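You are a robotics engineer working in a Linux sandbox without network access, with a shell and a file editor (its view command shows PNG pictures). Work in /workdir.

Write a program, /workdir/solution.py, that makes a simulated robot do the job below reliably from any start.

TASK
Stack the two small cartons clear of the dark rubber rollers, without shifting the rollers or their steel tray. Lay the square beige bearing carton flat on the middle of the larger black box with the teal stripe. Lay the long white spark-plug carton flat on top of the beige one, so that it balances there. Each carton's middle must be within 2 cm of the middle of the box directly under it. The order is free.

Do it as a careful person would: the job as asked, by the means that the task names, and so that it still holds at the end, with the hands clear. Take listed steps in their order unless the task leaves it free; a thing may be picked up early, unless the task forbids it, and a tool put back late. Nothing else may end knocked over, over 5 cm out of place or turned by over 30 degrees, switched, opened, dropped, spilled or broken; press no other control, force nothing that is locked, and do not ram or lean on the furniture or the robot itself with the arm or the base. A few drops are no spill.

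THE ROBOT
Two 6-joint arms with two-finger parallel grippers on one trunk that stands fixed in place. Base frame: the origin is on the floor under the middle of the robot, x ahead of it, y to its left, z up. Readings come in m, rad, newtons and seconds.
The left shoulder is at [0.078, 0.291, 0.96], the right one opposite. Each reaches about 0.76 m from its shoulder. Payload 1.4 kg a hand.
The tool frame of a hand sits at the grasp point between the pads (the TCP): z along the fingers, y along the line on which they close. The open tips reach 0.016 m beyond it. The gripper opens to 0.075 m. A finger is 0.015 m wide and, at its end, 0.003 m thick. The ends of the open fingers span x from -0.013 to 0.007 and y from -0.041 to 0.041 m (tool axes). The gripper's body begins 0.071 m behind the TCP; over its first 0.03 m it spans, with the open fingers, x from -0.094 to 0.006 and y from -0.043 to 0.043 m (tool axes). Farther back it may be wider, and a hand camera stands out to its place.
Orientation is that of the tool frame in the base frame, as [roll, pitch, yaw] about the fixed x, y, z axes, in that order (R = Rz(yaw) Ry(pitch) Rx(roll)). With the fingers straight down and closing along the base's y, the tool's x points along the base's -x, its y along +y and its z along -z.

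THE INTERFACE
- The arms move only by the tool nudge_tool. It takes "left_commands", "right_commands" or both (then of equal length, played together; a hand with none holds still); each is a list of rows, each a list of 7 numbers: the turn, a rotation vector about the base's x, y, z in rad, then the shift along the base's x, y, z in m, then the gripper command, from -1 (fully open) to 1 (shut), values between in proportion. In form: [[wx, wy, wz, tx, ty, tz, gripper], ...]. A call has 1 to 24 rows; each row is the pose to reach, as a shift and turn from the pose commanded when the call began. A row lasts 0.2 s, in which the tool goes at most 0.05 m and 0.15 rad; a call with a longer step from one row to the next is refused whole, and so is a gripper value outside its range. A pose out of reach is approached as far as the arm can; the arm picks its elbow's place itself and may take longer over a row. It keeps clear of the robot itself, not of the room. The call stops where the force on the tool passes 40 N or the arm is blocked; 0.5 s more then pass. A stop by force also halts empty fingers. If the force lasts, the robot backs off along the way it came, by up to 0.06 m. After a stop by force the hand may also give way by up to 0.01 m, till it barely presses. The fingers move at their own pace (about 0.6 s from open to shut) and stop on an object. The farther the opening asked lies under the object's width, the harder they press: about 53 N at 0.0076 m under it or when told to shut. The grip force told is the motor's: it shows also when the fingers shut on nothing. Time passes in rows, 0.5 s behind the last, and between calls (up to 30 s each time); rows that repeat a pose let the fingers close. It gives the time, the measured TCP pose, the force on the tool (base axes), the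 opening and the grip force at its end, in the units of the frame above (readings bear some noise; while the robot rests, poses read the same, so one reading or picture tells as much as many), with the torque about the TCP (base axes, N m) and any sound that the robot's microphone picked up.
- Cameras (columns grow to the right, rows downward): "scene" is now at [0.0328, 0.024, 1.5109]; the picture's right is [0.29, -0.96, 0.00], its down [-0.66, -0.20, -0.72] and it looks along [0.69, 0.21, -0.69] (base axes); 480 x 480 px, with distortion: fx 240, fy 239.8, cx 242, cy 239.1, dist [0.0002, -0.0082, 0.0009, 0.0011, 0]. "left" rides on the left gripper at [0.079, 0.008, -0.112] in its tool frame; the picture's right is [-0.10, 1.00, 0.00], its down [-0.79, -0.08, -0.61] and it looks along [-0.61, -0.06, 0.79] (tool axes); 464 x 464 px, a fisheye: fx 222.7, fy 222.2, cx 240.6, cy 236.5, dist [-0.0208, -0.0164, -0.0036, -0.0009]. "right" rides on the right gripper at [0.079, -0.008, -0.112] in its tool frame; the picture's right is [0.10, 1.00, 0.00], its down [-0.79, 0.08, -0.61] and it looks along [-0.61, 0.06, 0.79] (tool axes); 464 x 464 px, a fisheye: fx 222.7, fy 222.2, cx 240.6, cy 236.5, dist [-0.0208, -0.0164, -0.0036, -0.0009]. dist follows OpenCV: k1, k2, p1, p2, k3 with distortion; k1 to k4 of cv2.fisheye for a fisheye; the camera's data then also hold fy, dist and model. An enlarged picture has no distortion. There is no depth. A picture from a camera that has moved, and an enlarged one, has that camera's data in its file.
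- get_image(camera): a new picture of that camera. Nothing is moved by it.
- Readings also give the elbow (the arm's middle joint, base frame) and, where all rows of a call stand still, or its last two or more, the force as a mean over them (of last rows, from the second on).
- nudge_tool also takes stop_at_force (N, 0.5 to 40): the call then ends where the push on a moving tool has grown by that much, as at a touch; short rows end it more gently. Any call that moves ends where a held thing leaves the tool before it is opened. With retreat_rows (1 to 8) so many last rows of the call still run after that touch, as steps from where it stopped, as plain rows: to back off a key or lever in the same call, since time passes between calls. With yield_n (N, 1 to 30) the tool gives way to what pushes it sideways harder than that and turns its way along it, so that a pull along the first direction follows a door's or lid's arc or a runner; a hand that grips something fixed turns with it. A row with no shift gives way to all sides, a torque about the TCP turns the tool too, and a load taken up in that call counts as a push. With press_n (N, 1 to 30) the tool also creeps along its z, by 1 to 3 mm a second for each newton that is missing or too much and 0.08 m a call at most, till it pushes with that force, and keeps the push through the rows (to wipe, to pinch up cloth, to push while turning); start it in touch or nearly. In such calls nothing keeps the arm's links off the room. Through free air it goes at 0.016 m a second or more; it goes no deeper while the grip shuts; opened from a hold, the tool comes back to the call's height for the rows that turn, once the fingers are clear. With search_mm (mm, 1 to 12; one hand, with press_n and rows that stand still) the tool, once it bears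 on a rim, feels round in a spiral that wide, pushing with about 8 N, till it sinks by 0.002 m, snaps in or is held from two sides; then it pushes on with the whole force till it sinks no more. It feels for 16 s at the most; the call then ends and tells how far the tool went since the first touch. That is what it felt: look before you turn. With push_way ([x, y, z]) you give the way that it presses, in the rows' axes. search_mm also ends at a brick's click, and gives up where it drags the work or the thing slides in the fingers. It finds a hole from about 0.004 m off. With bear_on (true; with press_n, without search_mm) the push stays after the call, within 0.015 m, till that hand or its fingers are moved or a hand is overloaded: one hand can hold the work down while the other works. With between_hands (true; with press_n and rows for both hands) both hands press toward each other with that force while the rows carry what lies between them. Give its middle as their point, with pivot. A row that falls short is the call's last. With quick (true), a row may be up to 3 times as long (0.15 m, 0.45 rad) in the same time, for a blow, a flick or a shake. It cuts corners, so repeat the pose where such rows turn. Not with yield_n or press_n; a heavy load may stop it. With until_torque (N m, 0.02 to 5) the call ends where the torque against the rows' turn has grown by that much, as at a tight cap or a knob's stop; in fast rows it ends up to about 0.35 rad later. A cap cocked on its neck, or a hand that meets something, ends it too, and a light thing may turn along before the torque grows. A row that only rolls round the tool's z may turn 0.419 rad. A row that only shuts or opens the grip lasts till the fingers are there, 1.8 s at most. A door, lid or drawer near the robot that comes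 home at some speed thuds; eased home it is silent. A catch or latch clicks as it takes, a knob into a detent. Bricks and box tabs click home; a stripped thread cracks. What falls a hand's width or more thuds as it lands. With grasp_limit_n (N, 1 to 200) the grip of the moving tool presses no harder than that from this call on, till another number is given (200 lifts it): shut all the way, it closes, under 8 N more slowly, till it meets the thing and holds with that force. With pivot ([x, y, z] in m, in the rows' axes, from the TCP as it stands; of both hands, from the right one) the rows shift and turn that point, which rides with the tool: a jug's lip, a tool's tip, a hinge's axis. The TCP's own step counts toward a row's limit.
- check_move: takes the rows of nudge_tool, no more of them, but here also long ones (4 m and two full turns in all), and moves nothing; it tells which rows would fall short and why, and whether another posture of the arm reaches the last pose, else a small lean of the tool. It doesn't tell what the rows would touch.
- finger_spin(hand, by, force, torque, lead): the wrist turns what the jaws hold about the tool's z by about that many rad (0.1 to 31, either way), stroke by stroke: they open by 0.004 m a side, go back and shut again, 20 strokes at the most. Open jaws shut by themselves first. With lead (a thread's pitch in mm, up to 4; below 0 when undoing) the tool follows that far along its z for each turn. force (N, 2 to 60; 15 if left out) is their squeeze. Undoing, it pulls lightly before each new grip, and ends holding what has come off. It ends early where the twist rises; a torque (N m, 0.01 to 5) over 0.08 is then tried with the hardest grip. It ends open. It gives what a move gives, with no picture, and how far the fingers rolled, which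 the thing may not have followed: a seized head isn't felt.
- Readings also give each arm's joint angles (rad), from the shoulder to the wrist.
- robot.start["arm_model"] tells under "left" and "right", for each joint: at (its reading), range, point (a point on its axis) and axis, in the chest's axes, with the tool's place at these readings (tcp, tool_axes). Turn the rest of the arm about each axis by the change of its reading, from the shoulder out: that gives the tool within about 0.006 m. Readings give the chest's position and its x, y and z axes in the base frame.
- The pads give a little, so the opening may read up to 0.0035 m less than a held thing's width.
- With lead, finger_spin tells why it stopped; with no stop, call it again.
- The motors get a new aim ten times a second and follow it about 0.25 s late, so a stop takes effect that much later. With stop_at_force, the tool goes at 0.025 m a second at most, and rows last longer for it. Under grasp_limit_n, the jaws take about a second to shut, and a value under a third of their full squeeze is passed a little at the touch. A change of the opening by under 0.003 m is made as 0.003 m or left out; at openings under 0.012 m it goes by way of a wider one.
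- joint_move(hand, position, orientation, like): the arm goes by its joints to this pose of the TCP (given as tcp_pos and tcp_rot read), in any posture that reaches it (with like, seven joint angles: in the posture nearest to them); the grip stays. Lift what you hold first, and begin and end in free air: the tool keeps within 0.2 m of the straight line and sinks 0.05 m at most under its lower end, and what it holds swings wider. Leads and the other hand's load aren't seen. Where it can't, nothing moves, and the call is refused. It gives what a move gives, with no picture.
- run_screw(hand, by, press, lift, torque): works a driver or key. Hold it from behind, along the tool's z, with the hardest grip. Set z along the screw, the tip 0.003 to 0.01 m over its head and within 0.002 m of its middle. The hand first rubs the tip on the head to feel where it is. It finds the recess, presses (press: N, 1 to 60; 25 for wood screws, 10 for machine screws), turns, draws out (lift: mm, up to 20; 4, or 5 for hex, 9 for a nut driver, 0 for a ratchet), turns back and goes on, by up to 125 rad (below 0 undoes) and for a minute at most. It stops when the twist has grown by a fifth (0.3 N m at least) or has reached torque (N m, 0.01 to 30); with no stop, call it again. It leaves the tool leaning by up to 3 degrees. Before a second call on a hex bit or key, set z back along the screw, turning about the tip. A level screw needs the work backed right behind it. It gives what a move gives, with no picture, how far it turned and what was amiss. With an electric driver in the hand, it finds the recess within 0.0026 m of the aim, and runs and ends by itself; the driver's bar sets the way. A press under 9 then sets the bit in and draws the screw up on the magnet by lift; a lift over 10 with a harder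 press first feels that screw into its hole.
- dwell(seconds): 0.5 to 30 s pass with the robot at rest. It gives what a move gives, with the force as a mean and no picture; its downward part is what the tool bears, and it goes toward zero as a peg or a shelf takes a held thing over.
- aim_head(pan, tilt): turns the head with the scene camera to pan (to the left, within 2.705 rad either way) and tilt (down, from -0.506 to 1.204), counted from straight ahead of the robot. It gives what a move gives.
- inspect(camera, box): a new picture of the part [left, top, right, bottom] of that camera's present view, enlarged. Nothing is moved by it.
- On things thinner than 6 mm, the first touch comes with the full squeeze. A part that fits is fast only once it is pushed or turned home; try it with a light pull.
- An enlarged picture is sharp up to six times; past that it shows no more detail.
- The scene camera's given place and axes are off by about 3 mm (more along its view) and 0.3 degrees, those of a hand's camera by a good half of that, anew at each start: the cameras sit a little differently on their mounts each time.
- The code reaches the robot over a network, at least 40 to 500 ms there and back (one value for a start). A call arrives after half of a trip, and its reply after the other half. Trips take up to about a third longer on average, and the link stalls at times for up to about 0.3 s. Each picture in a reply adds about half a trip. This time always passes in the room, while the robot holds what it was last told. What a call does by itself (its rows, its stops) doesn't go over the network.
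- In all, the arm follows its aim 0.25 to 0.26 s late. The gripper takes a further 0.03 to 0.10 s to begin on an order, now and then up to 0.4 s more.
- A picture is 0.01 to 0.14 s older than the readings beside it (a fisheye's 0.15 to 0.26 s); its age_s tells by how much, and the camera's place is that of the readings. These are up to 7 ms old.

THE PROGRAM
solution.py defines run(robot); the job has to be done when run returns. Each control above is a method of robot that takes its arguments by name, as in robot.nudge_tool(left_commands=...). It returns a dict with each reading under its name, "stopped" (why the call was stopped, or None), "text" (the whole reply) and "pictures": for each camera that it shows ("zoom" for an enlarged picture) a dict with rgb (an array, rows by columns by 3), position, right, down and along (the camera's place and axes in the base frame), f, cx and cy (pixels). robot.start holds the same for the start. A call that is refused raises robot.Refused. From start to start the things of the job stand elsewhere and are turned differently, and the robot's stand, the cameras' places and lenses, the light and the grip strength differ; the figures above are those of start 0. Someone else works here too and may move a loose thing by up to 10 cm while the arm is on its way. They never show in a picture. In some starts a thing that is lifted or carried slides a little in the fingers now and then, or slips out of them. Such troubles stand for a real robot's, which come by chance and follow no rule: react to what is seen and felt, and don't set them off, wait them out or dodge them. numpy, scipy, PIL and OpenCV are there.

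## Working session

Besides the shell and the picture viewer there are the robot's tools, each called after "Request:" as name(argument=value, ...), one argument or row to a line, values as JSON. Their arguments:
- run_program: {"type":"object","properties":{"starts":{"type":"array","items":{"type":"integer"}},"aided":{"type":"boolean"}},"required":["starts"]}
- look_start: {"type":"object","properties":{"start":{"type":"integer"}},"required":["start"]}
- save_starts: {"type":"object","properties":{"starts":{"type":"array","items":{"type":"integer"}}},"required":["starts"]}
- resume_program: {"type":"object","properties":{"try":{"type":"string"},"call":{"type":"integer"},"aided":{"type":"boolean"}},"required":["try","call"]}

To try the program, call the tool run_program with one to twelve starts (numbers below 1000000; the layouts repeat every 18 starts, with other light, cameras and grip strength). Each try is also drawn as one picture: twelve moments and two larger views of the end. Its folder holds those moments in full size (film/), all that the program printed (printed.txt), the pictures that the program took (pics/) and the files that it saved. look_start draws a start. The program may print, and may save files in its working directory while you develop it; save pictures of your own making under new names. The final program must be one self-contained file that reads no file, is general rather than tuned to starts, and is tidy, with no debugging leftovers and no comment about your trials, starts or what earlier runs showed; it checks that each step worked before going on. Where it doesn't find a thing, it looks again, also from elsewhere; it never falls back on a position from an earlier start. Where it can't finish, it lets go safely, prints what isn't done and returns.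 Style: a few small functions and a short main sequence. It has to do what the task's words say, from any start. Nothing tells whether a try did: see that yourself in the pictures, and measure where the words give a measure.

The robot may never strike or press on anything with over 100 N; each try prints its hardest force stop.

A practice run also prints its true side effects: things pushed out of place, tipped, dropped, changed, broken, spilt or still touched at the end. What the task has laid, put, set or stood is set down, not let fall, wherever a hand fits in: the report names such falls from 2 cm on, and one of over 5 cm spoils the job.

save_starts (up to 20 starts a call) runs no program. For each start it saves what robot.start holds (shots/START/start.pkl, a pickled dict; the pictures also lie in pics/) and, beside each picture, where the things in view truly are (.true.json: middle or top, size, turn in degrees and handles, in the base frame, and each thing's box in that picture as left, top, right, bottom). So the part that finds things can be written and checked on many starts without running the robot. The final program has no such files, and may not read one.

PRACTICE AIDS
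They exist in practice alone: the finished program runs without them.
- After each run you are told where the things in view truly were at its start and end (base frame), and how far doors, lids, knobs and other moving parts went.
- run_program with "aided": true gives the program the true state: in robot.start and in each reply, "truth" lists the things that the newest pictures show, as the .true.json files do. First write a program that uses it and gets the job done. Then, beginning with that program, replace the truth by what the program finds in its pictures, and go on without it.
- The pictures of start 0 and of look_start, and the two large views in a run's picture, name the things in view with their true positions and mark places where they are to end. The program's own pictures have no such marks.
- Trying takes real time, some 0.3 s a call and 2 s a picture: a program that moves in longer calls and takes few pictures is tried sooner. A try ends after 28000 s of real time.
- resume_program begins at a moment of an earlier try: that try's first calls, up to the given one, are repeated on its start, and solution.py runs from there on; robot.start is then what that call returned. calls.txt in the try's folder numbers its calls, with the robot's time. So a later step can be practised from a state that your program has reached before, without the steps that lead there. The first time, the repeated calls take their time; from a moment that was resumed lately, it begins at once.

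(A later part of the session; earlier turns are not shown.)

View /workdir/runs/046_start555012/film.png

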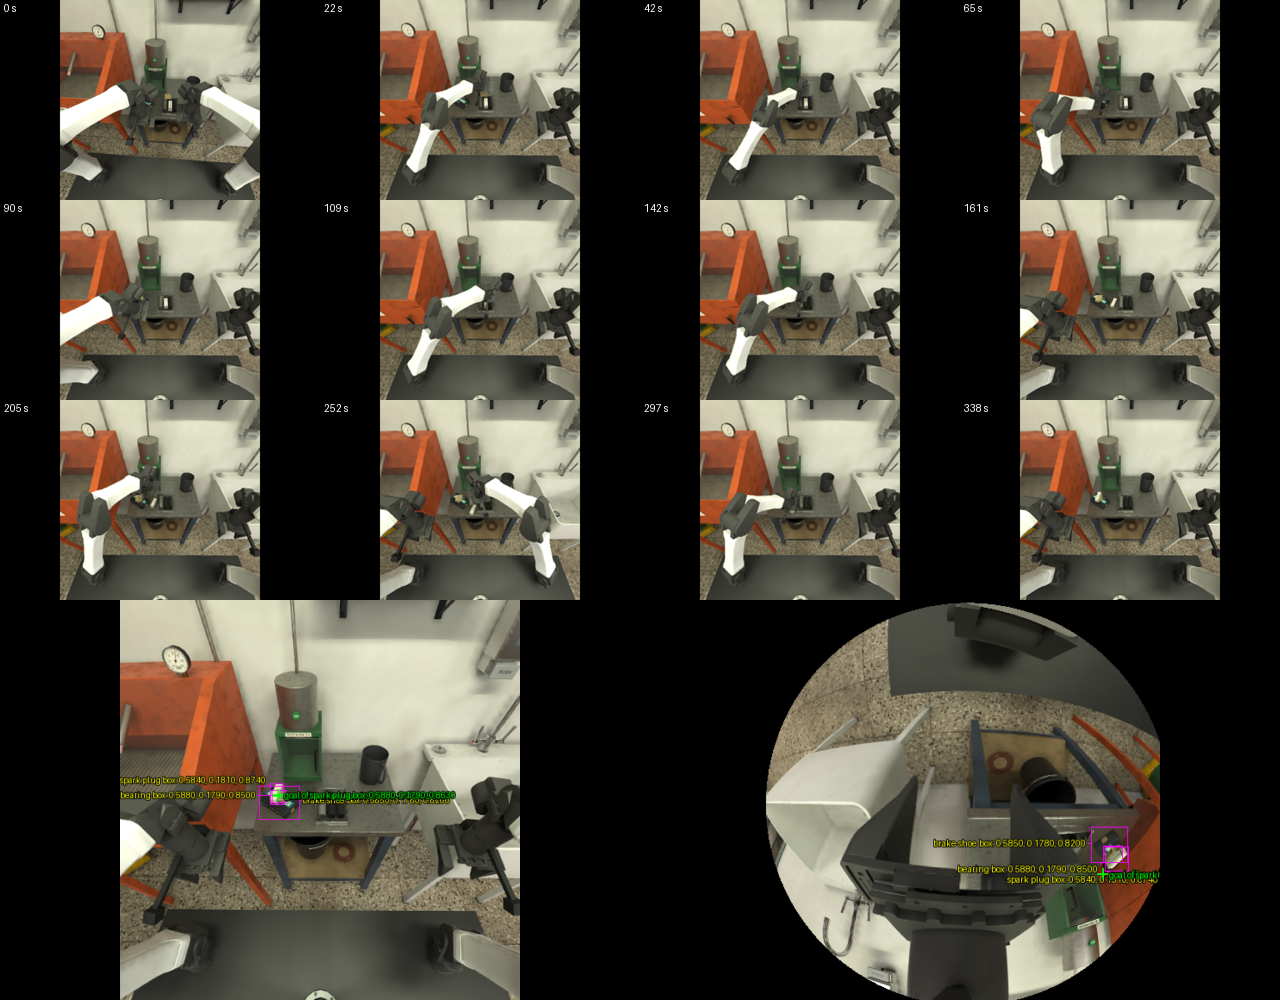

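```bash
cd /workdir; cmp solution.py runs/046_start555047/solution.py && echo "solution.py = file of the last run"; grep -nE "open\(['\"]|truth|pickle|imwrite|imread|sleep|TODO|debug" solution.py; awk 'length>120' solution.py | wc -l; python3 -m pyflakes solution.py 2>&1 | head; grep -l "held thing left" runs/04[56]_*/printed.txt | wc -l; cat runs/04[56]_*/printed.txt | grep -c "held thing left"; cat runs/04[56]_*/printed.txt | sort | uniq -c
```

```text
solution.py = file of the last run
0
python3.13: No module named pyflakes
8
9
     24 Both cartons are stacked on the black box.
      7 Looking again: the left arm was stopped in row 5 (left hand): the held thing left the tool; the commanded pose is now the measured one.
      1 Looking again: the right arm was stopped in row 18 (right hand): the held thing left the tool; the commanded pose is now the measured one.
      1 Looking again: the right arm was stopped in row 4 (right hand): the held thing left the tool; the commanded pose is now the measured one.
      2 Looking again: the white carton is not where it was.
```

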